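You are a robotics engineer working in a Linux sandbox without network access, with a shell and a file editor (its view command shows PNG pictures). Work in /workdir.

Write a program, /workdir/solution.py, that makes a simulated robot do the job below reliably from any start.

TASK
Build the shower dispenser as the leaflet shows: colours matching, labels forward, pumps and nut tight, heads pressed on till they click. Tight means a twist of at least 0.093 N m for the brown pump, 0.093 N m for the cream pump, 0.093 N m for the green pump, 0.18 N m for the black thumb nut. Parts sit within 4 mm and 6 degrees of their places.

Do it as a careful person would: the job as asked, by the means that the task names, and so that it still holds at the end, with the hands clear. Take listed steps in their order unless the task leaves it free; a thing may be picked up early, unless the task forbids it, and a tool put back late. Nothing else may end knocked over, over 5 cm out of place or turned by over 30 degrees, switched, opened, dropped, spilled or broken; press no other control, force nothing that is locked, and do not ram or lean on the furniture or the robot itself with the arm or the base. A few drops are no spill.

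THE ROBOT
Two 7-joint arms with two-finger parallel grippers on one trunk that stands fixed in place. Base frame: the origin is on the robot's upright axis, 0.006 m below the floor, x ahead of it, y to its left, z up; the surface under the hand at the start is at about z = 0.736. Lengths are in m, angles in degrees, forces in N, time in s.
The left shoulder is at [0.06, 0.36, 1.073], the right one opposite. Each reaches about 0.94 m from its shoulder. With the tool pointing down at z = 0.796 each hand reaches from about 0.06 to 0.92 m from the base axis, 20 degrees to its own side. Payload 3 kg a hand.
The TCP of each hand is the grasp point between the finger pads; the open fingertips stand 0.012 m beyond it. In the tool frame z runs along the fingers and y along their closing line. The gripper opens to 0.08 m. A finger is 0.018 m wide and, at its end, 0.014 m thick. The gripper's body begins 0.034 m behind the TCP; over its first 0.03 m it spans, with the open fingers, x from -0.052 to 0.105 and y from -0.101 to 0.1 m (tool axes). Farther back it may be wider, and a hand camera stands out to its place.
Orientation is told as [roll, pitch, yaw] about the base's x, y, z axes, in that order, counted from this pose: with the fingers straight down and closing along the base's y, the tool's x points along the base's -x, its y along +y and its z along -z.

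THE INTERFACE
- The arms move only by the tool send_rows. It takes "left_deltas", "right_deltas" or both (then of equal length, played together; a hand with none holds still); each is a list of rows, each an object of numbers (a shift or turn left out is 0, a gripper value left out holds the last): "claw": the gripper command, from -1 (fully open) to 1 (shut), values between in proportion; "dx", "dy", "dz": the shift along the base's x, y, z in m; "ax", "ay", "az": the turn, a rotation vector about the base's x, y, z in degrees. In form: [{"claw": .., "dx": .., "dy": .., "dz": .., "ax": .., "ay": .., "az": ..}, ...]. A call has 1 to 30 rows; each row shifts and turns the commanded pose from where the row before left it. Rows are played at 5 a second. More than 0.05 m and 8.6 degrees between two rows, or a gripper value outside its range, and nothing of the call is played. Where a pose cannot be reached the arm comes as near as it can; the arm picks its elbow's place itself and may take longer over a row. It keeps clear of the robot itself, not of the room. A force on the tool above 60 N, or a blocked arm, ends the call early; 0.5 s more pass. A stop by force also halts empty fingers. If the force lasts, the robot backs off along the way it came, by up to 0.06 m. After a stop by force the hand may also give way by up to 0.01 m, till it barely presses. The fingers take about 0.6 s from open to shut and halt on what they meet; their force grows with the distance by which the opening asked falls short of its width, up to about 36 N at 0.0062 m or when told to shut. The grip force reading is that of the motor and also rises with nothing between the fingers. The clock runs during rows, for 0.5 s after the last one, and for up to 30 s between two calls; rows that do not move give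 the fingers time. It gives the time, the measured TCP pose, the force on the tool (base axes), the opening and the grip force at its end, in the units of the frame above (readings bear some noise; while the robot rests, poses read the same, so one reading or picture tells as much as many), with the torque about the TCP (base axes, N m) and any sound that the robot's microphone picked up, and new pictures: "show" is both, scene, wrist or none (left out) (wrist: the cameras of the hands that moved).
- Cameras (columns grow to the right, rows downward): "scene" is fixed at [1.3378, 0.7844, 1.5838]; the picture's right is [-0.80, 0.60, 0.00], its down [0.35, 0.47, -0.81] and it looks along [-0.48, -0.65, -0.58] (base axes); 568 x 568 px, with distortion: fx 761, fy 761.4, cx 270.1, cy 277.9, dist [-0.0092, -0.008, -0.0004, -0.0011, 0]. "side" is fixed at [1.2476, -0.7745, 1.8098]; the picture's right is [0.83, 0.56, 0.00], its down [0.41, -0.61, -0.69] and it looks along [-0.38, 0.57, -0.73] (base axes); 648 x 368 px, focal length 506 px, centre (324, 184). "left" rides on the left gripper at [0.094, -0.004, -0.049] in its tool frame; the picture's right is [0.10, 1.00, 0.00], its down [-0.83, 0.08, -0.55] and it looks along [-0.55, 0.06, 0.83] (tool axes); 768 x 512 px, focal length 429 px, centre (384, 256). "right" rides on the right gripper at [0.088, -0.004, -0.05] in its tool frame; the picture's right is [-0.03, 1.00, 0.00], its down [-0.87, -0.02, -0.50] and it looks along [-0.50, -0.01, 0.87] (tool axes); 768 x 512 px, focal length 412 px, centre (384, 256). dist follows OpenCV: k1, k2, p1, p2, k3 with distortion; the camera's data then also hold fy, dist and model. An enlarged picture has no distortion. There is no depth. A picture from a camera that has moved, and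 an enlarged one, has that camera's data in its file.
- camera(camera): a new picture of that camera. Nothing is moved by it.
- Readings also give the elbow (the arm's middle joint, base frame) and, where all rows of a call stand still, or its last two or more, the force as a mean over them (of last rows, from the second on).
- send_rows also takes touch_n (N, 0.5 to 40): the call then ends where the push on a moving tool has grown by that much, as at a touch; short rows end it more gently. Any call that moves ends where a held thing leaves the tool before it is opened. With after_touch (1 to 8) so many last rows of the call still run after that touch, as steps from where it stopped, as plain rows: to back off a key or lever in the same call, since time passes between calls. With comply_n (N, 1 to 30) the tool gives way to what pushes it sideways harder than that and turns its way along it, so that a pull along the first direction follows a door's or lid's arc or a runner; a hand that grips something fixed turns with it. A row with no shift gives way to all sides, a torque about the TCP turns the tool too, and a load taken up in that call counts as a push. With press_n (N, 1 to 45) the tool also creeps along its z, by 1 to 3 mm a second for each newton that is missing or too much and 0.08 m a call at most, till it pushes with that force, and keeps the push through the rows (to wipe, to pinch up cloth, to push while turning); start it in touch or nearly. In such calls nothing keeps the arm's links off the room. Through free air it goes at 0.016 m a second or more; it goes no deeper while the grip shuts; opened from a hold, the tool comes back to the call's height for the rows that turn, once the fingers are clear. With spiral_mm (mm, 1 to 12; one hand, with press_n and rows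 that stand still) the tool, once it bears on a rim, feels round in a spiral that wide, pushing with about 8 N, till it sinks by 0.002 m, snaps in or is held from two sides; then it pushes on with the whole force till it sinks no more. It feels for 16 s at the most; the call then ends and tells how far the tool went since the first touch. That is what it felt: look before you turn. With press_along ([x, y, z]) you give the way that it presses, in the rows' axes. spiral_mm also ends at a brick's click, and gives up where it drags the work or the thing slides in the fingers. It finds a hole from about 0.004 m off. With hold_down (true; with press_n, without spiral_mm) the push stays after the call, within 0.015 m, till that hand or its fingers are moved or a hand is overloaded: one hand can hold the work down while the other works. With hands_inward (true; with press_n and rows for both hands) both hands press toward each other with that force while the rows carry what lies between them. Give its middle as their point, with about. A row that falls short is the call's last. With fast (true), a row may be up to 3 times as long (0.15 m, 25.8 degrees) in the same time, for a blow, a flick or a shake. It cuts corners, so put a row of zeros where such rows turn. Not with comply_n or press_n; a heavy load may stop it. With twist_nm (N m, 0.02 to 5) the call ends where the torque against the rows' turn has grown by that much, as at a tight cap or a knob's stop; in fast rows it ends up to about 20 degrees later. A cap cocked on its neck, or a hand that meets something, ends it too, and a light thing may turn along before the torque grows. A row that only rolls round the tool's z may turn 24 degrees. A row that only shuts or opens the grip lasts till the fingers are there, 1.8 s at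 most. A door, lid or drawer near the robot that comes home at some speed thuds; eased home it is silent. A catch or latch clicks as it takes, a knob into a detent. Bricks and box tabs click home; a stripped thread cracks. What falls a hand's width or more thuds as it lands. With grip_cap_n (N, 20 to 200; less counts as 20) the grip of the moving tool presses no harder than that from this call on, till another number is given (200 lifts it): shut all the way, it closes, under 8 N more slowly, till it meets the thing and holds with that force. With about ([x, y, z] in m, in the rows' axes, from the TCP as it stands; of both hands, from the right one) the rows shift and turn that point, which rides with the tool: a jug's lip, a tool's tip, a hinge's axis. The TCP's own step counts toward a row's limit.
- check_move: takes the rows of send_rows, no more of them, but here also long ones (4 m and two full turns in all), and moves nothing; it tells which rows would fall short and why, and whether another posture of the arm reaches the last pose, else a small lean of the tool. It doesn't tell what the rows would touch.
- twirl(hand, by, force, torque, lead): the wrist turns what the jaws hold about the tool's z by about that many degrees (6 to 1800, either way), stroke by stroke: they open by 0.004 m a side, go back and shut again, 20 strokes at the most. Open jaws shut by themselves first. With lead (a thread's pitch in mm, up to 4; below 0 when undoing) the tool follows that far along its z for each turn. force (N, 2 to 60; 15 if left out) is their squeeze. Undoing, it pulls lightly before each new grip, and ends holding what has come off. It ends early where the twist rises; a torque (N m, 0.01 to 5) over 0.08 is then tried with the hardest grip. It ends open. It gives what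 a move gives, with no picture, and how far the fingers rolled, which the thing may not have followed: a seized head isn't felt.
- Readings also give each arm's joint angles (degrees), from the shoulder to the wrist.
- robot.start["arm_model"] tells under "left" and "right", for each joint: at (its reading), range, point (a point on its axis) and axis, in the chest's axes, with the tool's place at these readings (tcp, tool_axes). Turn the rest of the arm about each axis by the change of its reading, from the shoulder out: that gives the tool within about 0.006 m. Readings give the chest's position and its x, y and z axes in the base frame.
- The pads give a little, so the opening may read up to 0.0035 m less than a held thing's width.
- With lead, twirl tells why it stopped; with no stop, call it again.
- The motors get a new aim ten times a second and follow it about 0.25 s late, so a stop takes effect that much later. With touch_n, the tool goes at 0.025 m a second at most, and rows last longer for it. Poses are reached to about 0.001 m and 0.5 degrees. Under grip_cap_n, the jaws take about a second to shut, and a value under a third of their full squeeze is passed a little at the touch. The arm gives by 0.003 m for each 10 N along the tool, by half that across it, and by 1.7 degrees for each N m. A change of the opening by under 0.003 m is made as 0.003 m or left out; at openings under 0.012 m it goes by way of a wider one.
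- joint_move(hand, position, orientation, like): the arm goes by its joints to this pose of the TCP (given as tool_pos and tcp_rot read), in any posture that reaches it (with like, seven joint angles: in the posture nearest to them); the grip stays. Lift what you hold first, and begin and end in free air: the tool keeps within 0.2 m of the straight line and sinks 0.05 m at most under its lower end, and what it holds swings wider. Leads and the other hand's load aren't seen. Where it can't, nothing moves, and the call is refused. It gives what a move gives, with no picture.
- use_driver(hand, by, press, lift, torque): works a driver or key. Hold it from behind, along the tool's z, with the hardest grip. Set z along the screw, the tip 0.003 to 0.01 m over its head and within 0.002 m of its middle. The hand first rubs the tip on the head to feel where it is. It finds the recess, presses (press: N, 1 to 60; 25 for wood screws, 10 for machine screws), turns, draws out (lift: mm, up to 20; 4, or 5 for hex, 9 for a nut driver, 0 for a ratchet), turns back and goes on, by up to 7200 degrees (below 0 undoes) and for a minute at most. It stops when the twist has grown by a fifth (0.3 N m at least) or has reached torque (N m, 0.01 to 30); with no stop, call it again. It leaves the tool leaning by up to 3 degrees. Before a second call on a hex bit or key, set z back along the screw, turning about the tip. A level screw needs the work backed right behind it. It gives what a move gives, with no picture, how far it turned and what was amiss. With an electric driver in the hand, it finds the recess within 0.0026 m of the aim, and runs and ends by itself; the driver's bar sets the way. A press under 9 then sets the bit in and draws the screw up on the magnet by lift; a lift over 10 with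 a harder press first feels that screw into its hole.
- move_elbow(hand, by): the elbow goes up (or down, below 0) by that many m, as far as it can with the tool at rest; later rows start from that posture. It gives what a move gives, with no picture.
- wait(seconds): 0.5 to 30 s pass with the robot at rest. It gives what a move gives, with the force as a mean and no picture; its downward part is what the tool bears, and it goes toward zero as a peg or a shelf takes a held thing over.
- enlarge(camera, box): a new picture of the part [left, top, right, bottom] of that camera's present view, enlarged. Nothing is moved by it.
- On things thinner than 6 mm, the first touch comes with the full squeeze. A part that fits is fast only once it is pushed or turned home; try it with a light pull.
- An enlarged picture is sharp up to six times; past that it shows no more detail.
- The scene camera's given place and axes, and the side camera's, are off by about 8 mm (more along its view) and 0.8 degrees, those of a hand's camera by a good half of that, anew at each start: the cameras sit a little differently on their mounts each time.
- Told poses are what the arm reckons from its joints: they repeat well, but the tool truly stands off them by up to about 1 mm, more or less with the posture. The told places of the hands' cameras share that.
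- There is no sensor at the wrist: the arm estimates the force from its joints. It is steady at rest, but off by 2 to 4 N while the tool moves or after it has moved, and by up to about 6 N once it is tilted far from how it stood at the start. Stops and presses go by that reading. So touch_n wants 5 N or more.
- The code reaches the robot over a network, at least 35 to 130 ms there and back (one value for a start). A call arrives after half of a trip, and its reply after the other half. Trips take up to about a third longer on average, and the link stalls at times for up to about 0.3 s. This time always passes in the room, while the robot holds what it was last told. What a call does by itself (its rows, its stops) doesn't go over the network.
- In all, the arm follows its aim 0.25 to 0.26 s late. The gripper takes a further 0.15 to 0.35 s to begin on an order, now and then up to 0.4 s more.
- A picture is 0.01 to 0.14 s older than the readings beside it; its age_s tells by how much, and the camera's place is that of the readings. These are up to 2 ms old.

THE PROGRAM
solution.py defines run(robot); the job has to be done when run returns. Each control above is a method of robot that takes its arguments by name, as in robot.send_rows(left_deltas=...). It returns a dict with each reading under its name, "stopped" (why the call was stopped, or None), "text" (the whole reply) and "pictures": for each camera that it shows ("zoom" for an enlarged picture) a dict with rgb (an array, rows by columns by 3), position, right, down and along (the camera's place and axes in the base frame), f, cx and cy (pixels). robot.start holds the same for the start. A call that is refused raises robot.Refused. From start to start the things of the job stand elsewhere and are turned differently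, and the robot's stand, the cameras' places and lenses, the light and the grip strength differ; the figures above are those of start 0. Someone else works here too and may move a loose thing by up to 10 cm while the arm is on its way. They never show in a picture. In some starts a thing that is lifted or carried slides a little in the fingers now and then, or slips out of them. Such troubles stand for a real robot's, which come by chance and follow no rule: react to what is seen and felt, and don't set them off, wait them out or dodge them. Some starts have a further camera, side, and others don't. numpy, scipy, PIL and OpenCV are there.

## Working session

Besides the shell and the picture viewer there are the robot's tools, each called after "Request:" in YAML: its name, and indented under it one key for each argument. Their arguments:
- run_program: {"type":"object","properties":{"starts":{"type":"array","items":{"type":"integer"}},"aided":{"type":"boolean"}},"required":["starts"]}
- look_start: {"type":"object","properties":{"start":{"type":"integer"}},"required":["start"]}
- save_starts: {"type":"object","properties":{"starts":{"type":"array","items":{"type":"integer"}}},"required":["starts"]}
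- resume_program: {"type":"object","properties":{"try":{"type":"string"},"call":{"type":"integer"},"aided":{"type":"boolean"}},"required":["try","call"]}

Start 0 reads:
clock: 0.0
left_tool_pos: [0.5858, 0.2391, 1.0511]
left_tcp_rot: [0.0, 0.0, 0.0]
left_ft_force: [-0.1, 0.0, 0.0]
left_ft_torque: [-0.02, 0.01, 0.01]
left_gripper_width: 0.08
left_grip_force: 0.1
left_joint angles: [8.5, -0.2, 4.5, 121.9, 0.0, 58.4, 13.0]
left_elbow: [0.1389, 0.342, 1.389]
right_tool_pos: [0.5819, -0.2021, 1.0038]
right_tcp_rot: [0.0, 0.0, 0.0]
right_ft_force: [-0.1, 0.0, 0.1]
right_ft_torque: [-0.01, -0.02, 0.0]
right_gripper_width: 0.08
right_grip_force: 0.2
right_joint angles: [12.0, 3.9, 4.9, 124.1, -0.4, 52.0, 17.1]
right_elbow: [0.16, -0.3322, 1.3829]
chest position: [-0.0001, -0.0001, 1.0731]
chest axes: [[1.0, 0.0, 0.0], [0.0, 1.0, 0.0], [0.0, 0.0, 1.0]]
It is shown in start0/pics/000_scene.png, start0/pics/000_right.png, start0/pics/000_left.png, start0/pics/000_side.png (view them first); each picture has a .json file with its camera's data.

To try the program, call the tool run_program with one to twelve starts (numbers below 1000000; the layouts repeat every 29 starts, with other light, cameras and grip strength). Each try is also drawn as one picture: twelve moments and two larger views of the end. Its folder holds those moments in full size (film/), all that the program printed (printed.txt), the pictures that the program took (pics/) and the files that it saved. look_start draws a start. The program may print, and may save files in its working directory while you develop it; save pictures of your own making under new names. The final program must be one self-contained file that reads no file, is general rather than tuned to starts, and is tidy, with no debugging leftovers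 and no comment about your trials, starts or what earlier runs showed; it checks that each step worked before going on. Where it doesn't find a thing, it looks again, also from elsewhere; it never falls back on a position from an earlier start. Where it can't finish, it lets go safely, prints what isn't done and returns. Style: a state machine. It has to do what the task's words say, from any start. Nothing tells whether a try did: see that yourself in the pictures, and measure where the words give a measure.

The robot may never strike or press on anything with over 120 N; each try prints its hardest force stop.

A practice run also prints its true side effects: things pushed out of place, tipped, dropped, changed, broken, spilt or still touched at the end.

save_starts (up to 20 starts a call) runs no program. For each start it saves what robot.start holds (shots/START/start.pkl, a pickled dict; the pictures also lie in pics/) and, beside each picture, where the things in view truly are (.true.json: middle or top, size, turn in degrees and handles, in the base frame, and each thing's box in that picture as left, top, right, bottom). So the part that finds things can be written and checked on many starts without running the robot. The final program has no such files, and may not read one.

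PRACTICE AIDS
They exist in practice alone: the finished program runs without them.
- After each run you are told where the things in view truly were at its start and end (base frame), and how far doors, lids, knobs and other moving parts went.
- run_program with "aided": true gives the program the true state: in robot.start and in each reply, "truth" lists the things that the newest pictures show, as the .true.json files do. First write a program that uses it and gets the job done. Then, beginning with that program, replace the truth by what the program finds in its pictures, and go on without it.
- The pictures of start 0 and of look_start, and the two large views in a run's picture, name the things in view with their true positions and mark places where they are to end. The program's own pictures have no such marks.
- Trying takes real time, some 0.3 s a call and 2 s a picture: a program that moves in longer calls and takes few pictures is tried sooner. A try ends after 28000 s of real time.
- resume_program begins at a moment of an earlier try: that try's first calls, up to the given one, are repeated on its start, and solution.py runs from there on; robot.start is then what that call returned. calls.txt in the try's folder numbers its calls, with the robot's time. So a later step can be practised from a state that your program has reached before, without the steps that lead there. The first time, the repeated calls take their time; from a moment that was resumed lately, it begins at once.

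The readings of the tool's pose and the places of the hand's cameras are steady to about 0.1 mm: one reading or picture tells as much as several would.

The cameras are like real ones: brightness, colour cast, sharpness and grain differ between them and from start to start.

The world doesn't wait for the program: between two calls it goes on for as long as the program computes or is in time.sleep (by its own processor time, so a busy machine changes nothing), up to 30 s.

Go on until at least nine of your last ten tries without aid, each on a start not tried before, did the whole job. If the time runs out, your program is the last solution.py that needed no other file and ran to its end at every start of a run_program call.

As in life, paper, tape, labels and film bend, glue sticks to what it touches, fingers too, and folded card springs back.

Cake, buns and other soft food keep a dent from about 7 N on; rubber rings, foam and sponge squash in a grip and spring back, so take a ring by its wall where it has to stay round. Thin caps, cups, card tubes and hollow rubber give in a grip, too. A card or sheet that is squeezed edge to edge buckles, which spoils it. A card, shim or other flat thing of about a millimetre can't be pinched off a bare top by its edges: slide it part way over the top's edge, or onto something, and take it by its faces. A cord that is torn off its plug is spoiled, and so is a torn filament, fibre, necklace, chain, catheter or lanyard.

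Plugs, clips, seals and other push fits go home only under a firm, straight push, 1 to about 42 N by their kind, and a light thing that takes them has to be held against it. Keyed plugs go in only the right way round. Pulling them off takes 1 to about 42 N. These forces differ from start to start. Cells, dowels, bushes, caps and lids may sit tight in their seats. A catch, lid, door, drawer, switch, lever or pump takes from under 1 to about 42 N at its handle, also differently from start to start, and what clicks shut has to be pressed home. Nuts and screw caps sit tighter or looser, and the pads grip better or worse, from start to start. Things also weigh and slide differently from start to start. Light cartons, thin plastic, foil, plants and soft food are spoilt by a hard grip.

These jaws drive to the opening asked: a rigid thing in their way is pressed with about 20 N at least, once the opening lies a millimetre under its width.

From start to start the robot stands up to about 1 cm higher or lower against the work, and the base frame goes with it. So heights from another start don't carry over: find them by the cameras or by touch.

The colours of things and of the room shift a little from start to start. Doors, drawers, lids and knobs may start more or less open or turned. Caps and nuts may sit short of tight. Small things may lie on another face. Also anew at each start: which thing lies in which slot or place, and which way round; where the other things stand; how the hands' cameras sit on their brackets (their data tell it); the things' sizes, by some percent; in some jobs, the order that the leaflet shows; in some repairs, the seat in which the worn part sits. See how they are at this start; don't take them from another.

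```bash
cd /workdir && ls -laR . | head -50 && cat start0/pics/*.json | head -150; nproc; free -g; python3 -c "import cv2, numpy, scipy; print(cv2.__version__, numpy.__version__, scipy.__version__)"
```

```text
.:
total 16
drwxr-xr-x  4 agent agent 4096 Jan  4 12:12 .
drwxr-xr-x 22 root  root  4096 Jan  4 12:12 ..
drwxr-xr-x  2 agent agent 4096 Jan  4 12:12 pics
drwxr-xr-x  3 agent agent 4096 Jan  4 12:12 start0

./pics:
total 8
drwxr-xr-x 2 agent agent 4096 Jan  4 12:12 .
drwxr-xr-x 4 agent agent 4096 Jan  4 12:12 ..

./start0:
total 12
drwxr-xr-x 3 agent agent 4096 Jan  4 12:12 .
drwxr-xr-x 4 agent agent 4096 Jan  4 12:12 ..
drwxr-xr-x 2 agent agent 4096 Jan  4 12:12 pics

./start0/pics:
total 1844
drwxr-xr-x 2 agent agent   4096 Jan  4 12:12 .
drwxr-xr-x 3 agent agent   4096 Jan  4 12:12 ..
-rw-r--r-- 1 agent agent    197 Jan  1  1970 000_left.json
-rw-r--r-- 1 agent agent 494950 Jan  1  1970 000_left.png
-rw-r--r-- 1 agent agent    199 Jan  1  1970 000_right.json
-rw-r--r-- 1 agent agent 488593 Jan  1  1970 000_right.png
-rw-r--r-- 1 agent agent    278 Jan  1  1970 000_scene.json
-rw-r--r-- 1 agent agent 471430 Jan  1  1970 000_scene.png
-rw-r--r-- 1 agent agent    197 Jan  1  1970 000_side.json
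-rw-r--r-- 1 agent agent 398061 Jan  1  1970 000_side.png
{"position": [0.4924, 0.2357, 1.1003], "right": [-0.0963, 0.9954, 0.0038], "down": [0.8293, 0.0781, 0.5534], "along": [0.5506, 0.0565, -0.833], "f": 429.3, "cx": 384.0, "cy": 256.0, "age_s": 0.017}{"position": [0.4938, -0.2048, 1.0534], "right": [0.0271, 0.9996, 0.0008], "down": [0.8675, -0.024, 0.4969], "along": [0.4968, -0.0128, -0.8678], "f": 411.6, "cx": 384.0, "cy": 256.0, "age_s": 0.028}{"position": [1.3378, 0.7844, 1.5838], "right": [-0.8035, 0.5953, 0.0], "down": [0.3477, 0.4694, -0.8116], "along": [-0.4832, -0.6522, -0.5841], "f": 761.0, "cx": 270.1, "cy": 277.9, "fy": 761.4, "dist": [-0.0092, -0.008, -0.0004, -0.0011, 0], "model": "radial", "age_s": 0.074}{"position": [1.2476, -0.7745, 1.8098], "right": [0.8311, 0.5561, 0.0], "down": [0.4052, -0.6055, -0.685], "along": [-0.3809, 0.5693, -0.7286], "f": 505.5, "cx": 324.0, "cy": 184.0, "age_s": 0.084}2
               total        used        free      shared  buff/cache   available
Mem:               3           0           3           0           0           3
Swap:              0           0           0
4.12.0 2.3.5 1.16.1
```

View /workdir/start0/pics/000_scene.png

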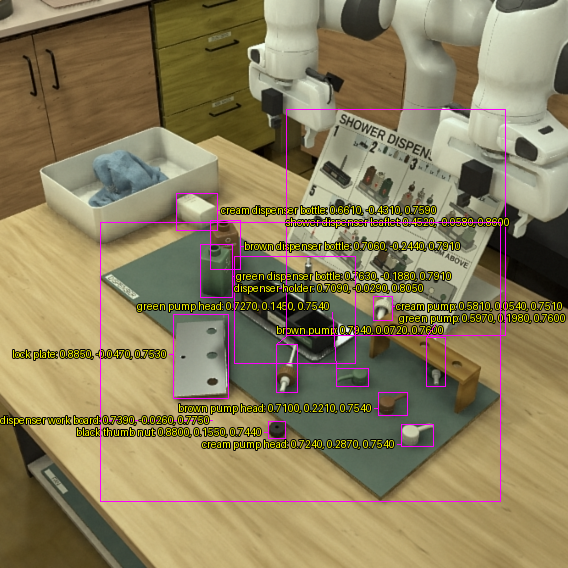

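View /workdir/start0/pics/000_right.png

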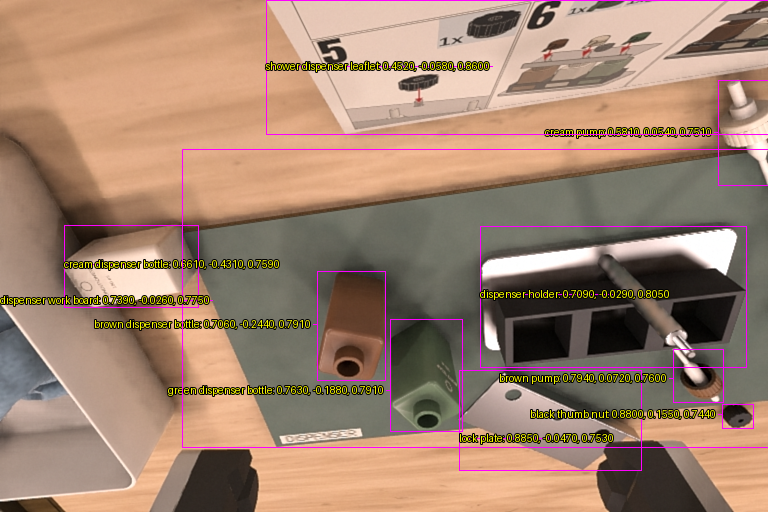

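View /workdir/start0/pics/000_left.png

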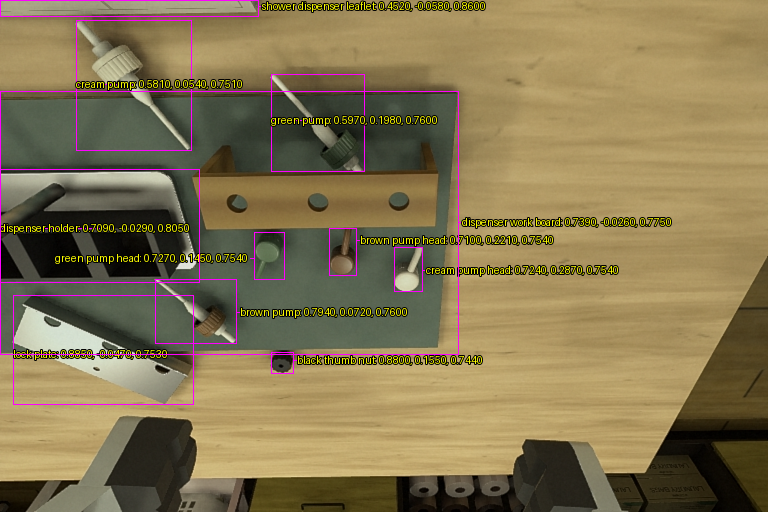

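View /workdir/start0/pics/000_side.png

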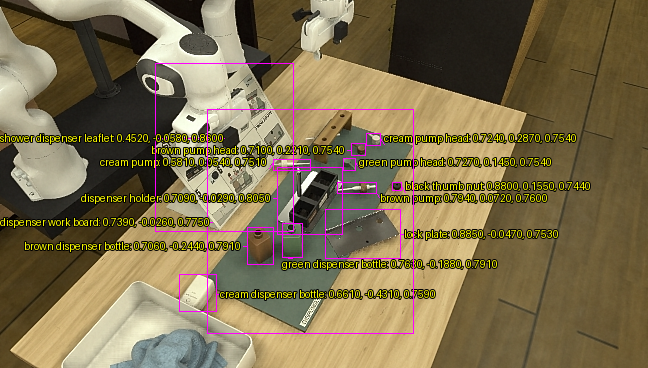

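Request:
save_starts:
  starts: [0,1,2,3,4,5,6,7,8,9,10,11,12,13,14,15,16,17,18,19]

```text
shots/0: start.pkl, pics/000_scene.true.json, pics/000_right.true.json, pics/000_left.true.json, pics/000_side.true.json
shots/1: start.pkl, pics/000_scene.true.json, pics/000_right.true.json, pics/000_left.true.json, pics/000_side.true.json
shots/2: start.pkl, pics/000_scene.true.json, pics/000_right.true.json, pics/000_left.true.json, pics/000_side.true.json
shots/3: start.pkl, pics/000_scene.true.json, pics/000_right.true.json, pics/000_left.true.json, pics/000_side.true.json
shots/4: start.pkl, pics/000_scene.true.json, pics/000_right.true.json, pics/000_left.true.json, pics/000_side.true.json
shots/5: start.pkl, pics/000_scene.true.json, pics/000_right.true.json, pics/000_left.true.json, pics/000_side.true.json
shots/6: start.pkl, pics/000_scene.true.json, pics/000_right.true.json, pics/000_left.true.json, pics/000_side.true.json
shots/7: start.pkl, pics/000_scene.true.json, pics/000_right.true.json, pics/000_left.true.json, pics/000_side.true.json
shots/8: start.pkl, pics/000_scene.true.json, pics/000_right.true.json, pics/000_left.true.json, pics/000_side.true.json
shots/9: start.pkl, pics/000_scene.true.json, pics/000_right.true.json, pics/000_left.true.json, pics/000_side.true.json
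shots/10: start.pkl, pics/000_scene.true.json, pics/000_right.true.json, pics/000_left.true.json, pics/000_side.true.json
shots/11: start.pkl, pics/000_scene.true.json, pics/000_right.true.json, pics/000_left.true.json, pics/000_side.true.json
shots/12: start.pkl, pics/000_scene.true.json, pics/000_right.true.json, pics/000_left.true.json, pics/000_side.true.json
shots/13: start.pkl, pics/000_scene.true.json, pics/000_right.true.json, pics/000_left.true.json, pics/000_side.true.json
shots/14: start.pkl, pics/000_scene.true.json, pics/000_right.true.json, pics/000_left.true.json, pics/000_side.true.json
shots/15: start.pkl, pics/000_scene.true.json, pics/000_right.true.json, pics/000_left.true.json, pics/000_side.true.json
shots/16: start.pkl, pics/000_scene.true.json, pics/000_right.true.json, pics/000_left.true.json, pics/000_side.true.json
shots/17: start.pkl, pics/000_scene.true.json, pics/000_right.true.json, pics/000_left.true.json, pics/000_side.true.json
shots/18: start.pkl, pics/000_scene.true.json, pics/000_right.true.json, pics/000_left.true.json, pics/000_side.true.json
shots/19: start.pkl, pics/000_scene.true.json, pics/000_right.true.json, pics/000_left.true.json, pics/000_side.true.json
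```

Request:
save_starts:
  starts: [20,21,22,23,24,25,26,27,28,29,30,31,32,33,34,35,36,37,38,39]

```text
shots/20: start.pkl, pics/000_scene.true.json, pics/000_right.true.json, pics/000_left.true.json, pics/000_side.true.json
shots/21: start.pkl, pics/000_scene.true.json, pics/000_right.true.json, pics/000_left.true.json, pics/000_side.true.json
shots/22: start.pkl, pics/000_scene.true.json, pics/000_right.true.json, pics/000_left.true.json, pics/000_side.true.json
shots/23: start.pkl, pics/000_scene.true.json, pics/000_right.true.json, pics/000_left.true.json, pics/000_side.true.json
shots/24: start.pkl, pics/000_scene.true.json, pics/000_right.true.json, pics/000_left.true.json, pics/000_side.true.json
shots/25: start.pkl, pics/000_scene.true.json, pics/000_right.true.json, pics/000_left.true.json, pics/000_side.true.json
shots/26: start.pkl, pics/000_scene.true.json, pics/000_right.true.json, pics/000_left.true.json, pics/000_side.true.json
shots/27: start.pkl, pics/000_scene.true.json, pics/000_right.true.json, pics/000_left.true.json, pics/000_side.true.json
shots/28: start.pkl, pics/000_scene.true.json, pics/000_right.true.json, pics/000_left.true.json, pics/000_side.true.json
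shots/29: start.pkl, pics/000_scene.true.json, pics/000_right.true.json, pics/000_left.true.json, pics/000_side.true.json
shots/30: start.pkl, pics/000_scene.true.json, pics/000_right.true.json, pics/000_left.true.json, pics/000_side.true.json
shots/31: start.pkl, pics/000_scene.true.json, pics/000_right.true.json, pics/000_left.true.json, pics/000_side.true.json
shots/32: start.pkl, pics/000_scene.true.json, pics/000_right.true.json, pics/000_left.true.json, pics/000_side.true.json
shots/33: start.pkl, pics/000_scene.true.json, pics/000_right.true.json, pics/000_left.true.json, pics/000_side.true.json
shots/34: start.pkl, pics/000_scene.true.json, pics/000_right.true.json, pics/000_left.true.json, pics/000_side.true.json
shots/35: start.pkl, pics/000_scene.true.json, pics/000_right.true.json, pics/000_left.true.json, pics/000_side.true.json
shots/36: start.pkl, pics/000_scene.true.json, pics/000_right.true.json, pics/000_left.true.json, pics/000_side.true.json
shots/37: start.pkl, pics/000_scene.true.json, pics/000_right.true.json, pics/000_left.true.json, pics/000_side.true.json
shots/38: start.pkl, pics/000_scene.true.json, pics/000_right.true.json, pics/000_left.true.json, pics/000_side.true.json
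shots/39: start.pkl, pics/000_scene.true.json, pics/000_right.true.json, pics/000_left.true.json, pics/000_side.true.json
```

```bash
cd /workdir && ls -la shots/0 shots/0/pics && cat shots/0/pics/000_scene.true.json && python3 -c "
import pickle
d=pickle.load(open('shots/0/start.pkl','rb'))
for k,v in d.items():
    if k!='pictures': print(k, v)
for k,v in d['pictures'].items():
    print(k,{a:(b if a!='rgb' else b.shape) for a,b in v.items()})
"; pip list 2>/dev/null; which gcc g++ cc clang
```

```text
shots/0:
total 3968
drwxr-xr-x  3 agent agent    4096 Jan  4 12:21 .
drwxr-xr-x 42 agent agent    4096 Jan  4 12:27 ..
drwxr-xr-x  2 agent agent    4096 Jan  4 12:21 pics
-rw-r--r--  1 agent agent 4047680 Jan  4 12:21 start.pkl

shots/0/pics:
total 1844
drwxr-xr-x 2 agent agent   4096 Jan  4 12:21 .
drwxr-xr-x 3 agent agent   4096 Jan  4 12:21 ..
-rw-r--r-- 1 agent agent    197 Jan  1  1970 000_left.json
-rw-r--r-- 1 agent agent 500404 Jan  1  1970 000_left.png
-rw-r--r-- 1 agent agent   2419 Jan  1  1970 000_left.true.json
-rw-r--r-- 1 agent agent    199 Jan  1  1970 000_right.json
-rw-r--r-- 1 agent agent 488662 Jan  1  1970 000_right.png
-rw-r--r-- 1 agent agent   2400 Jan  1  1970 000_right.true.json
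-rw-r--r-- 1 agent agent    278 Jan  1  1970 000_scene.json
-rw-r--r-- 1 agent agent 462633 Jan  1  1970 000_scene.png
-rw-r--r-- 1 agent agent   2520 Jan  1  1970 000_scene.true.json
-rw-r--r-- 1 agent agent    197 Jan  1  1970 000_side.json
-rw-r--r-- 1 agent agent 385176 Jan  1  1970 000_side.png
-rw-r--r-- 1 agent agent   2490 Jan  1  1970 000_side.true.json
{"time_s": 0.0, "things": [{"name": "brown dispenser bottle", "centre": [0.706, -0.244, 0.791], "size": [0.045, 0.045, 0.092], "yaw": 164.0, "tilt": 0, "foot_top_z": [0.745, 0.837], "box": [210, 220, 240, 269]}, {"name": "cream dispenser bottle", "centre": [0.661, -0.431, 0.759], "size": [0.045, 0.045, 0.092], "yaw": -171.0, "tilt": 90, "foot_top_z": [0.736, 0.781], "box": [176, 193, 217, 230]}, {"name": "green dispenser bottle", "centre": [0.763, -0.188, 0.791], "size": [0.045, 0.045, 0.092], "yaw": -144.0, "tilt": 0, "foot_top_z": [0.745, 0.837], "box": [200, 244, 232, 297]}, {"name": "lock plate", "centre": [0.885, -0.047, 0.753], "size": [0.178, 0.083, 0.016], "yaw": -122.0, "tilt": 0, "foot_top_z": [0.745, 0.761], "box": [173, 314, 228, 398]}, {"name": "brown pump", "centre": [0.794, 0.072, 0.76], "size": [0.03, 0.03, 0.109], "yaw": -75.0, "tilt": 90, "foot_top_z": [0.745, 0.775], "box": [276, 344, 297, 392]}, {"name": "cream pump", "centre": [0.581, 0.054, 0.751], "size": [0.03, 0.03, 0.109], "yaw": 37.0, "tilt": 90, "foot_top_z": [0.736, 0.766], "box": [373, 296, 392, 320]}, {"name": "green pump", "centre": [0.597, 0.198, 0.76], "size": [0.03, 0.03, 0.109], "yaw": -72.0, "tilt": 90, "foot_top_z": [0.745, 0.775], "box": [426, 337, 445, 386]}, {"name": "black thumb nut", "centre": [0.88, 0.155, 0.744], "size": [0.024, 0.024, 0.015], "yaw": -157.0, "tilt": 0, "foot_top_z": [0.736, 0.751], "box": [268, 421, 285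, 438]}, {"name": "brown pump head", "centre": [0.71, 0.221, 0.754], "size": [0.024, 0.051, 0.019], "yaw": -96.0, "tilt": 0, "foot_top_z": [0.745, 0.764], "box": [378, 392, 407, 415]}, {"name": "cream pump head", "centre": [0.724, 0.287, 0.754], "size": [0.024, 0.051, 0.019], "yaw": -102.0, "tilt": 0, "foot_top_z": [0.745, 0.764], "box": [401, 424, 433, 446]}, {"name": "green pump head", "centre": [0.727, 0.145, 0.754], "size": [0.024, 0.051, 0.019], "yaw": 70.0, "tilt": 0, "foot_top_z": [0.745, 0.764], "box": [336, 368, 368, 386]}, {"name": "shower dispenser leaflet", "centre": [0.452, -0.058, 0.86], "size": [0.391, 0.179, 0.247], "yaw": 96.0, "tilt": 0, "foot_top_z": [0.736, 0.984], "box": [286, 109, 505, 335]}, {"name": "dispenser holder", "centre": [0.709, -0.029, 0.805], "size": [0.206, 0.103, 0.12], "yaw": 96.0, "tilt": 0, "foot_top_z": [0.745, 0.865], "box": [234, 256, 355, 363]}, {"name": "dispenser work board", "centre": [0.739, -0.026, 0.775], "size": [0.693, 0.281, 0.078], "yaw": 96.0, "tilt": 0, "foot_top_z": [0.736, 0.814], "box": [100, 222, 500, 501]}]}stopped None
text clock: 0.0
left_tool_pos: [0.5858, 0.2391, 1.0511]
left_tcp_rot: [0.0, 0.0, 0.0]
left_ft_force: [-0.1, 0.0, 0.0]
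left_ft_torque: [-0.02, 0.01, 0.01]
left_gripper_width: 0.08
left_grip_force: 0.1
left_joint angles: [8.5, -0.2, 4.5, 121.9, 0.0, 58.4, 13.0]
left_elbow: [0.1389, 0.342, 1.389]
right_tool_pos: [0.5819, -0.2021, 1.0038]
right_tcp_rot: [0.0, 0.0, 0.0]
right_ft_force: [-0.1, 0.0, 0.1]
right_ft_torque: [-0.01, -0.02, 0.0]
right_gripper_width: 0.08
right_grip_force: 0.2
right_joint angles: [12.0, 3.9, 4.9, 124.1, -0.4, 52.0, 17.1]
right_elbow: [0.16, -0.3322, 1.3829]
chest position: [-0.0001, -0.0001, 1.0731]
chest axes: [[1.0, 0.0, 0.0], [0.0, 1.0, 0.0], [0.0, 0.0, 1.0]]
clock 0.0
left_tool_pos [0.5858, 0.2391, 1.0511]
left_tcp_rot [0.0, 0.0, 0.0]
left_ft_force [-0.1, 0.0, 0.0]
left_ft_torque [-0.02, 0.01, 0.01]
left_gripper_width 0.08
left_grip_force 0.1
left_joint angles [8.5, -0.2, 4.5, 121.9, 0.0, 58.4, 13.0]
left_elbow [0.1389, 0.342, 1.389]
right_tool_pos [0.5819, -0.2021, 1.0038]
right_tcp_rot [0.0, 0.0, 0.0]
right_ft_force [-0.1, 0.0, 0.1]
right_ft_torque [-0.01, -0.02, 0.0]
right_gripper_width 0.08
right_grip_force 0.2
right_joint angles [12.0, 3.9, 4.9, 124.1, -0.4, 52.0, 17.1]
right_elbow [0.16, -0.3322, 1.3829]
chest position [-0.0001, -0.0001, 1.0731]
chest axes [[1.0, 0.0, 0.0], [0.0, 1.0, 0.0], [0.0, 0.0, 1.0]]
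arm_model {'left': {'at': [8.48, -0.23, 4.48, 121.89, 0.02, 58.35, 12.99], 'range': [[-164.0, 164.0], [-99.0, 99.0], [-164.0, 164.0], [6.0, 174.0], [-164.0, 164.0], [-33.0, 179.0], [-209.0, 119.0]], 'point': [[0.06, 0.36, 0.0], [0.06, 0.36, 0.0], [0.0588, 0.3602, 0.316], [0.1392, 0.3417, 0.3163], [0.4999, 0.2587, 0.185], [0.4999, 0.2587, 0.185], [0.5856, 0.239, 0.0779]], 'axis': [[0.0, 0.0, -1.0], [0.1475, 0.9891, 0.0], [0.0039, -0.0006, -1.0], [0.2243, 0.9745, 0.0003], [-0.8295, 0.1907, 0.5249], [0.2241, 0.9746, 0.0], [0.0002, -0.0001, 1.0]], 'slides': [False, False, False, False, False, False, False], 'tcp': [0.5856, 0.239, -0.0221], 'tool_axes': [[-1.0, -0.0008, 0.0002], [-0.0008, 1.0, 0.0001], [-0.0002, 0.0001, -1.0]]}, 'right': {'at': [11.99, 3.94, 4.87, 124.12, -0.44, 51.96, 17.1], 'range': [[-164.0, 164.0], [-99.0, 99.0], [-164.0, 164.0], [6.0, 174.0], [-164.0, 164.0], [-33.0, 179.0], [-209.0, 119.0]], 'point': [[0.06, -0.36, 0.0], [0.06, -0.36, 0.0], [0.0812, -0.3555, 0.3153], [0.16, -0.3316, 0.3096], [0.4978, -0.2282, 0.1379], [0.4978, -0.2282, 0.1379], [0.5819, -0.2023, 0.0309]], 'axis': [[0.0, 0.0, 1.0], [-0.2078, 0.9782, 0.0], [0.0672, 0.0143, 0.9976], [-0.2899, 0.957, 0.0058], [0.7526, 0.2318, -0.6163], [-0.2945, 0.9557, -0.0002], [-0.0001, -0.0002, -1.0]], 'slides': [False, False, False, False, False, False, False], 'tcp': [0.5819, -0.2023, -0.0691], 'tool_axes': [[-1.0, -0.0005, 0.0001], [-0.0005, 1.0, -0.0002], [-0.0001, -0.0002, -1.0]]}}
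scene {'position': array([1.3378, 0.7844, 1.5838]), 'right': array([-0.8035,  0.5953,  0.    ]), 'down': array([ 0.3477,  0.4694, -0.8116]), 'along': array([-0.4832, -0.6522, -0.5841]), 'f': 761.0, 'cx': 270.1, 'cy': 277.9, 'fy': 761.4, 'dist': array([-0.0092, -0.008 , -0.0004, -0.0011,  0.    ]), 'model': 'radial', 'age_s': 0.074, 'rgb': (568, 568, 3)}
right {'position': array([ 0.4938, -0.2048,  1.0534]), 'right': array([2.710e-02, 9.996e-01, 8.000e-04]), 'down': array([ 0.8675, -0.024 ,  0.4969]), 'along': array([ 0.4968, -0.0128, -0.8678]), 'f': 411.6, 'cx': 384.0, 'cy': 256.0, 'age_s': 0.028, 'rgb': (512, 768, 3)}
left {'position': array([0.4924, 0.2357, 1.1003]), 'right': array([-0.0963,  0.9954,  0.0038]), 'down': array([0.8293, 0.0781, 0.5534]), 'along': array([ 0.5506,  0.0565, -0.833 ]), 'f': 429.3, 'cx': 384.0, 'cy': 256.0, 'age_s': 0.017, 'rgb': (512, 768, 3)}
side {'position': array([ 1.2476, -0.7745,  1.8098]), 'right': array([0.8311, 0.5561, 0.    ]), 'down': array([ 0.4052, -0.6055, -0.685 ]), 'along': array([-0.3809,  0.5693, -0.7286]), 'f': 505.5, 'cx': 324.0, 'cy': 184.0, 'age_s': 0.084, 'rgb': (368, 648, 3)}which: no gcc in (/usr/local/sbin:/usr/local/bin:/usr/sbin:/usr/bin:/sbin:/bin)
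which: no g++ in (/usr/local/sbin:/usr/local/bin:/usr/sbin:/usr/bin:/sbin:/bin)
which: no cc in (/usr/local/sbin:/usr/local/bin:/usr/sbin:/usr/bin:/sbin:/bin)
which: no clang in (/usr/local/sbin:/usr/local/bin:/usr/sbin:/usr/bin:/sbin:/bin)
```

```bash
cd /workdir && mkdir -p tools v && cat > tools/common.py <<'EOF'
import pickle, json, glob, numpy as np, cv2
def start(s): return pickle.load(open(f'/workdir/shots/{s}/start.pkl','rb'))
def truth(s):
    T={}
    for f in glob.glob(f'/workdir/shots/{s}/pics/*.true.json'):
        for t in json.load(open(f))['things']:
            T[t['name']]=t
    return T
def save(name,rgb): cv2.imwrite('/workdir/v/'+name,np.ascontiguousarray(rgb[...,::-1]) if rgb.ndim==3 else rgb)
def grid(ims,nc):
    h=max(i.shape[0] for i in ims); w=max(i.shape[1] for i in ims)
    nr=(len(ims)+nc-1)//nc
    G=np.zeros((nr*h,nc*w,3),np.uint8)
    for k,i in enumerate(ims):
        if i.ndim==2: i=np.dstack([i]*3)
        G[k//nc*h:k//nc*h+i.shape[0],k%nc*w:k%nc*w+i.shape[1]]=i
    return G
EOF
python3 -c "
import sys; sys.path.insert(0,'tools')
from common import *
for s in range(30):
    T=truth(s); d=start(s)
    print('==',s, list(d['pictures']), d['left_tool_pos'], d['right_tool_pos'], d['pictures']['scene']['position'], d['pictures']['scene']['rgb'].shape, d['pictures']['scene']['f'], d['pictures']['left']['f'],d['pictures']['right']['f'])
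    if s<8:
      for n,t in sorted(T.items()):
        print('   %-26s'%n, t['centre'],t['size'],t['yaw'],t['tilt'],t['foot_top_z'], {k:v for k,v in t.items() if k not in ('name','centre','size','yaw','tilt','foot_top_z','box')})
for g in range(5):
    save(f'scenes{g}.png',grid([start(s)['pictures']['scene']['rgb'] for s in range(6*g,6*g+6)],3))
"
```

```text
== 0 ['scene', 'right', 'left', 'side'] [0.5858, 0.2391, 1.0511] [0.5819, -0.2021, 1.0038] [1.3378 0.7844 1.5838] (568, 568, 3) 761.0 429.3 411.6
   black thumb nut            [0.88, 0.155, 0.744] [0.024, 0.024, 0.015] -157.0 0 [0.736, 0.751] {}
   brown dispenser bottle     [0.706, -0.244, 0.791] [0.045, 0.045, 0.092] 164.0 0 [0.745, 0.837] {}
   brown pump                 [0.794, 0.072, 0.76] [0.03, 0.03, 0.109] -75.0 90 [0.745, 0.775] {}
   brown pump head            [0.71, 0.221, 0.754] [0.024, 0.051, 0.019] -96.0 0 [0.745, 0.764] {}
   cream dispenser bottle     [0.661, -0.431, 0.759] [0.045, 0.045, 0.092] -171.0 90 [0.736, 0.781] {}
   cream pump                 [0.581, 0.054, 0.751] [0.03, 0.03, 0.109] 37.0 90 [0.736, 0.766] {}
   cream pump head            [0.724, 0.287, 0.754] [0.024, 0.051, 0.019] -102.0 0 [0.745, 0.764] {}
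   dispenser holder           [0.709, -0.029, 0.805] [0.206, 0.103, 0.12] 96.0 0 [0.745, 0.865] {}
   dispenser work board       [0.739, -0.026, 0.775] [0.693, 0.281, 0.078] 96.0 0 [0.736, 0.814] {}
   green dispenser bottle     [0.763, -0.188, 0.791] [0.045, 0.045, 0.092] -144.0 0 [0.745, 0.837] {}
   green pump                 [0.597, 0.198, 0.76] [0.03, 0.03, 0.109] -72.0 90 [0.745, 0.775] {}
   green pump head            [0.727, 0.145, 0.754] [0.024, 0.051, 0.019] 70.0 0 [0.745, 0.764] {}
   lock plate                 [0.885, -0.047, 0.753] [0.178, 0.083, 0.016] -122.0 0 [0.745, 0.761] {}
   shower dispenser leaflet   [0.452, -0.058, 0.86] [0.391, 0.179, 0.247] 96.0 0 [0.736, 0.984] {}
== 1 ['scene', 'right', 'left', 'side'] [0.5608, 0.2641, 0.9976] [0.4942, -0.1517, 1.0728] [1.1204 0.4515 1.5667] (568, 568, 3) 601.7 457.8 425.6
   black thumb nut            [0.842, 0.208, 0.744] [0.024, 0.024, 0.015] -146.0 0 [0.737, 0.752] {}
   brown dispenser bottle     [0.654, -0.174, 0.791] [0.045, 0.045, 0.091] -39.0 0 [0.745, 0.836] {}
   brown pump                 [0.565, 0.224, 0.76] [0.03, 0.03, 0.108] -135.0 90 [0.745, 0.775] {}
   brown pump head            [0.515, 0.273, 0.746] [0.024, 0.051, 0.019] -75.0 0 [0.737, 0.755] {}
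   cream dispenser bottle     [0.738, -0.399, 0.782] [0.045, 0.045, 0.091] 109.0 0 [0.737, 0.828] {}
   cream pump                 [0.544, 0.138, 0.752] [0.03, 0.03, 0.108] -47.0 90 [0.737, 0.766] {}
   cream pump head            [0.732, 0.11, 0.754] [0.024, 0.051, 0.019] 75.0 0 [0.745, 0.764] {}
   dispenser holder           [0.672, -0.016, 0.805] [0.205, 0.103, 0.119] 94.0 0 [0.745, 0.864] {}
   dispenser work board       [0.702, -0.014, 0.775] [0.69, 0.28, 0.077] 94.0 0 [0.737, 0.814] {}
   green dispenser bottle     [0.65, -0.252, 0.791] [0.045, 0.045, 0.091] 155.0 0 [0.745, 0.836] {}
   green pump                 [0.637, 0.229, 0.76] [0.03, 0.03, 0.108] 62.0 90 [0.745, 0.775] {}
   green pump head            [0.758, 0.013, 0.754] [0.024, 0.051, 0.019] 144.0 0 [0.745, 0.764] {}
   lock plate                 [0.898, -0.101, 0.75] [0.177, 0.083, 0.016] 177.0 3 [0.737, 0.763] {}
   shower dispenser leaflet   [0.413, -0.036, 0.869] [0.421, 0.193, 0.266] 94.0 0 [0.737, 1.002] {}
== 2 ['scene', 'right', 'left', 'side'] [0.5046, 0.1976, 1.0] [0.4912, -0.2193, 0.9963] [ 1.0113 -0.8238  1.37  ] (568, 568, 3) 587.5 445.2 406.4
   black thumb nut            [0.774, 0.135, 0.746] [0.025, 0.025, 0.016] 16.0 0 [0.739, 0.754] {}Traceback (most recent call last):
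  File "<string>", line 9, in <module>
    print('   %-26s'%n, t['centre'],t['size'],t['yaw'],t['tilt'],t['foot_top_z'], {k:v for k,v in t.items() if k not in ('name','centre','size','yaw','tilt','foot_top_z','box')})
                                    ~^^^^^^^^
KeyError: 'size'
```

View /workdir/v/scenes0.png

```text
The path /workdir/v/scenes0.png does not exist. Please provide a valid path.
```

```bash
cd /workdir && cat shots/2/pics/000_scene.true.json | head -c 1500; echo; python3 -c "
import sys; sys.path.insert(0,'tools')
from common import *
for s in range(40):
    T=truth(s); d=start(s)
    print('==',s, len(d['pictures']), d['left_tool_pos'], d['right_tool_pos'], d['pictures']['scene']['position'], d['pictures']['scene']['rgb'].shape, d['pictures']['scene']['f'], d['pictures']['left']['f'],d['pictures']['right']['f'], len(T))
for g in range(5):
    save(f'scenes{g}.png',grid([start(s)['pictures']['scene']['rgb'] for s in range(6*g,6*g+6)],3))
"
```

```text
{"time_s": 0.0, "things": [{"name": "brown dispenser bottle", "centre": [0.643, -0.194, 0.787], "size": [0.047, 0.047, 0.096], "yaw": 156.0, "tilt": 0, "foot_top_z": [0.739, 0.835], "box": [184, 302, 225, 365]}, {"name": "cream dispenser bottle", "centre": [0.537, -0.39, 0.778], "size": [0.047, 0.047, 0.096], "yaw": 115.0, "tilt": 0, "foot_top_z": [0.73, 0.826], "box": [46, 369, 97, 420]}, {"name": "green dispenser bottle", "centre": [0.562, -0.295, 0.787], "size": [0.047, 0.047, 0.096], "yaw": -111.0, "tilt": 0, "foot_top_z": [0.739, 0.835], "box": [101, 327, 149, 395]}, {"name": "lock plate", "centre": [0.751, -0.238, 0.747], "size": [0.186, 0.087, 0.017], "yaw": 39.0, "tilt": 0, "foot_top_z": [0.739, 0.755], "box": [191, 357, 326, 423]}, {"name": "brown pump", "centre": [0.57, 0.27, 0.754], "size": [0.031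, 0.031, 0.114], "yaw": -128.0, "tilt": 90, "foot_top_z": [0.739, 0.77], "box": [245, 208, 296, 218]}, {"name": "cream pump", "centre": [0.676, 0.161, 0.754], "size": [0.031, 0.031, 0.114], "yaw": -33.0, "tilt": 90, "foot_top_z": [0.739, 0.77], "box": [279, 237, 325, 252]}, {"name": "green pump", "centre": [0.701, 0.243, 0.754], "size": [0.031, 0.031, 0.114], "yaw": -66.0, "tilt": 90, "foot_top_z": [0.739, 0.77], "box": [296, 223, 348, 239]}, {"name": "black thumb nut", "centre": [0.774, 0.135, 0.746], "size": [0.025, 0.025, 0.016], "yaw": 16.0, "tilt": 0, "foot_top_z": [0.739, 0.754], "box": [334, 258, 347, 270]}, {"name": "brown pump head", "centre": [0.814, 0.069, 0.748
== 0 4 [0.5858, 0.2391, 1.0511] [0.5819, -0.2021, 1.0038] [1.3378 0.7844 1.5838] (568, 568, 3) 761.0 429.3 411.6 14
== 1 4 [0.5608, 0.2641, 0.9976] [0.4942, -0.1517, 1.0728] [1.1204 0.4515 1.5667] (568, 568, 3) 601.7 457.8 425.6 14
== 2 4 [0.5046, 0.1976, 1.0] [0.4912, -0.2193, 0.9963] [ 1.0113 -0.8238  1.37  ] (568, 568, 3) 587.5 445.2 406.4 16
== 3 4 [0.4848, 0.1857, 1.0835] [0.445, -0.2824, 1.0813] [0.4717 0.6631 1.4988] (568, 568, 3) 561.2 417.9 413.2 11
== 4 4 [0.6058, 0.2432, 1.01] [0.5543, -0.2587, 1.0318] [0.9192 0.5072 1.6336] (568, 568, 3) 568.8 384.6 454.6 14
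== 5 4 [0.5645, 0.2703, 1.0743] [0.613, -0.3234, 1.0976] [0.9992 0.4447 1.5974] (568, 568, 3) 489.5 429.9 391.2 13
== 6 4 [0.6661, 0.1533, 1.0899] [0.4152, -0.3337, 1.0751] [ 0.9918 -0.8479  1.5016] (568, 568, 3) 530.9 420.4 416.8 12
== 7 4 [0.4889, 0.2083, 1.0613] [0.5554, -0.1949, 1.0482] [ 1.1124 -0.6597  1.5754] (568, 568, 3) 600.3 368.3 434.7 14
== 8 4 [0.6088, 0.2438, 1.0406] [0.4825, -0.2473, 1.0096] [ 1.1797 -0.7044  1.7266] (568, 568, 3) 718.3 405.9 401.0 15
== 9 4 [0.502, 0.1582, 1.0702] [0.4797, -0.3218, 1.0639] [1.0838 0.3983 1.5707] (568, 568, 3) 480.4 397.9 376.7 14
== 10 4 [0.623, 0.2161, 0.9954] [0.6006, -0.2256, 1.0663] [ 1.0684 -0.6414  1.5858] (568, 568, 3) 583.7 459.5 375.0 14
== 11 4 [0.6352, 0.2126, 1.0788] [0.6451, -0.2556, 1.0385] [ 1.4015 -0.869   1.5698] (568, 568, 3) 761.0 422.6 444.0 14
== 12 4 [0.5843, 0.3275, 1.0957] [0.6029, -0.2352, 1.0306] [ 1.1018 -0.9553  1.6422] (568, 568, 3) 746.0 404.2 392.4 16
== 13 4 [0.5429, 0.1997, 1.089] [0.4863, -0.1962, 1.0537] [1.3476 0.3592 1.915 ] (568, 568, 3) 745.9 440.7 457.3 14
== 14 4 [0.633, 0.2664, 1.0634] [0.6654, -0.2064, 1.0434] [ 0.938  -0.8056  1.3838] (568, 568, 3) 603.9 427.4 423.7 14
== 15 4 [0.5869, 0.2757, 1.0875] [0.5105, -0.1841, 1.0755] [1.184  0.7362 1.6946] (568, 568, 3) 761.0 375.7 416.0 14
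== 16 4 [0.4792, 0.0746, 1.0198] [0.4597, -0.4109, 1.0681] [ 0.8595 -1.0357  1.7676] (568, 568, 3) 768.6 387.5 367.3 14
== 17 4 [0.6711, 0.116, 0.9949] [0.5289, -0.3772, 1.0667] [ 0.9453 -0.6981  1.5861] (568, 568, 3) 533.0 439.0 399.7 14
== 18 4 [0.5308, 0.3547, 1.0351] [0.5217, -0.183, 1.0606] [0.9307 0.6902 1.4171] (568, 568, 3) 579.4 402.8 447.0 14
== 19 4 [0.5513, 0.2433, 0.9818] [0.6324, -0.2468, 1.0057] [0.9732 0.6608 1.4277] (568, 568, 3) 616.0 456.0 400.7 14
== 20 4 [0.5281, 0.2378, 1.0165] [0.53, -0.2948, 1.0167] [1.1421 0.2116 1.6429] (568, 568, 3) 614.1 386.7 387.2 14
== 21 4 [0.5832, 0.1174, 0.9842] [0.4912, -0.3235, 0.9898] [1.3566 0.3825 1.7961] (568, 568, 3) 746.0 433.4 414.4 15
== 22 4 [0.629, 0.1889, 1.0577] [0.6553, -0.2442, 1.0597] [ 1.0177 -0.6338  1.5167] (568, 568, 3) 514.8 443.7 414.3 14
== 23 4 [0.5821, 0.2695, 1.0307] [0.5124, -0.2801, 1.0067] [1.132  0.1434 1.6389] (568, 568, 3) 504.6 454.2 384.0 13
== 24 4 [0.4858, 0.2703, 1.0844] [0.6616, -0.1482, 1.0967] [ 1.2    -0.5828  1.357 ] (568, 568, 3) 662.5 399.8 379.5 14
== 25 4 [0.6112, 0.1505, 1.0768] [0.6175, -0.2894, 1.0378] [0.3973 0.6527 1.3867] (568, 568, 3) 519.5 409.6 420.9 13
== 26 4 [0.5186, -0.0047, 1.0579] [0.4338, -0.3793, 1.0391] [ 0.9723 -1.5447  2.0378] (568, 568, 3) 761.0 419.9 448.6 14
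== 27 4 [0.3456, 0.6678, 0.9906] [0.4976, -0.1374, 0.9861] [ 1.1479 -0.6542  1.4629] (568, 568, 3) 517.0 384.7 385.8 14
== 28 4 [0.5392, 0.262, 1.0928] [0.6118, -0.2382, 1.0442] [ 0.9802 -0.575   1.5087] (568, 568, 3) 491.4 409.8 384.9 15
== 29 4 [0.6282, 0.2782, 1.0821] [0.5378, -0.2599, 0.9989] [1.1071 0.5912 1.3421] (568, 568, 3) 549.6 419.4 443.1 16
== 30 4 [0.5496, 0.2835, 1.0333] [0.6459, -0.2307, 1.091] [ 1.052  -0.5499  1.6325] (568, 568, 3) 594.4 367.1 432.4 14
== 31 4 [0.5339, 0.2399, 1.0547] [0.5948, -0.2737, 1.0927] [ 1.02   -0.644   1.5919] (568, 568, 3) 604.8 403.6 428.9 16
== 32 4 [0.5826, 0.1882, 1.0006] [0.536, -0.2355, 1.0716] [ 0.0673 -0.6249  1.3551] (568, 568, 3) 625.1 370.5 382.6 13
== 33 4 [0.57, 0.3055, 1.0813] [0.533, -0.1905, 1.0387] [0.9172 0.6734 1.4695] (568, 568, 3) 509.9 387.5 421.2 13
== 34 4 [0.5682, 0.2163, 1.0848] [0.5093, -0.1997, 1.0587] [1.1472 0.2704 1.5642] (568, 568, 3) 540.1 428.8 398.3 13
== 35 4 [0.5164, 0.0495, 1.0008] [0.4887, -0.2954, 1.0097] [ 1.0794 -0.8085  1.4648] (568, 568, 3) 548.2 420.8 397.9 14
== 36 4 [0.5019, 0.2352, 1.0489] [0.6319, -0.2463, 1.003] [ 1.4294 -0.9611  1.6043] (568, 568, 3) 746.0 460.3 441.2 14
== 37 4 [0.6096, 0.2406, 1.0603] [0.5557, -0.3512, 1.0682] [ 0.1106 -0.556   1.332 ] (568, 568, 3) 637.6 368.3 419.5 15
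== 38 4 [0.5105, 0.1388, 1.0273] [0.474, -0.3377, 1.0327] [1.0588 0.4031 1.5691] (568, 568, 3) 505.2 375.2 388.9 14
== 39 4 [0.5295, 0.2372, 1.0401] [0.5124, -0.28, 1.0737] [1.0732 0.4883 1.4823] (568, 568, 3) 533.8 378.5 407.0 14
```

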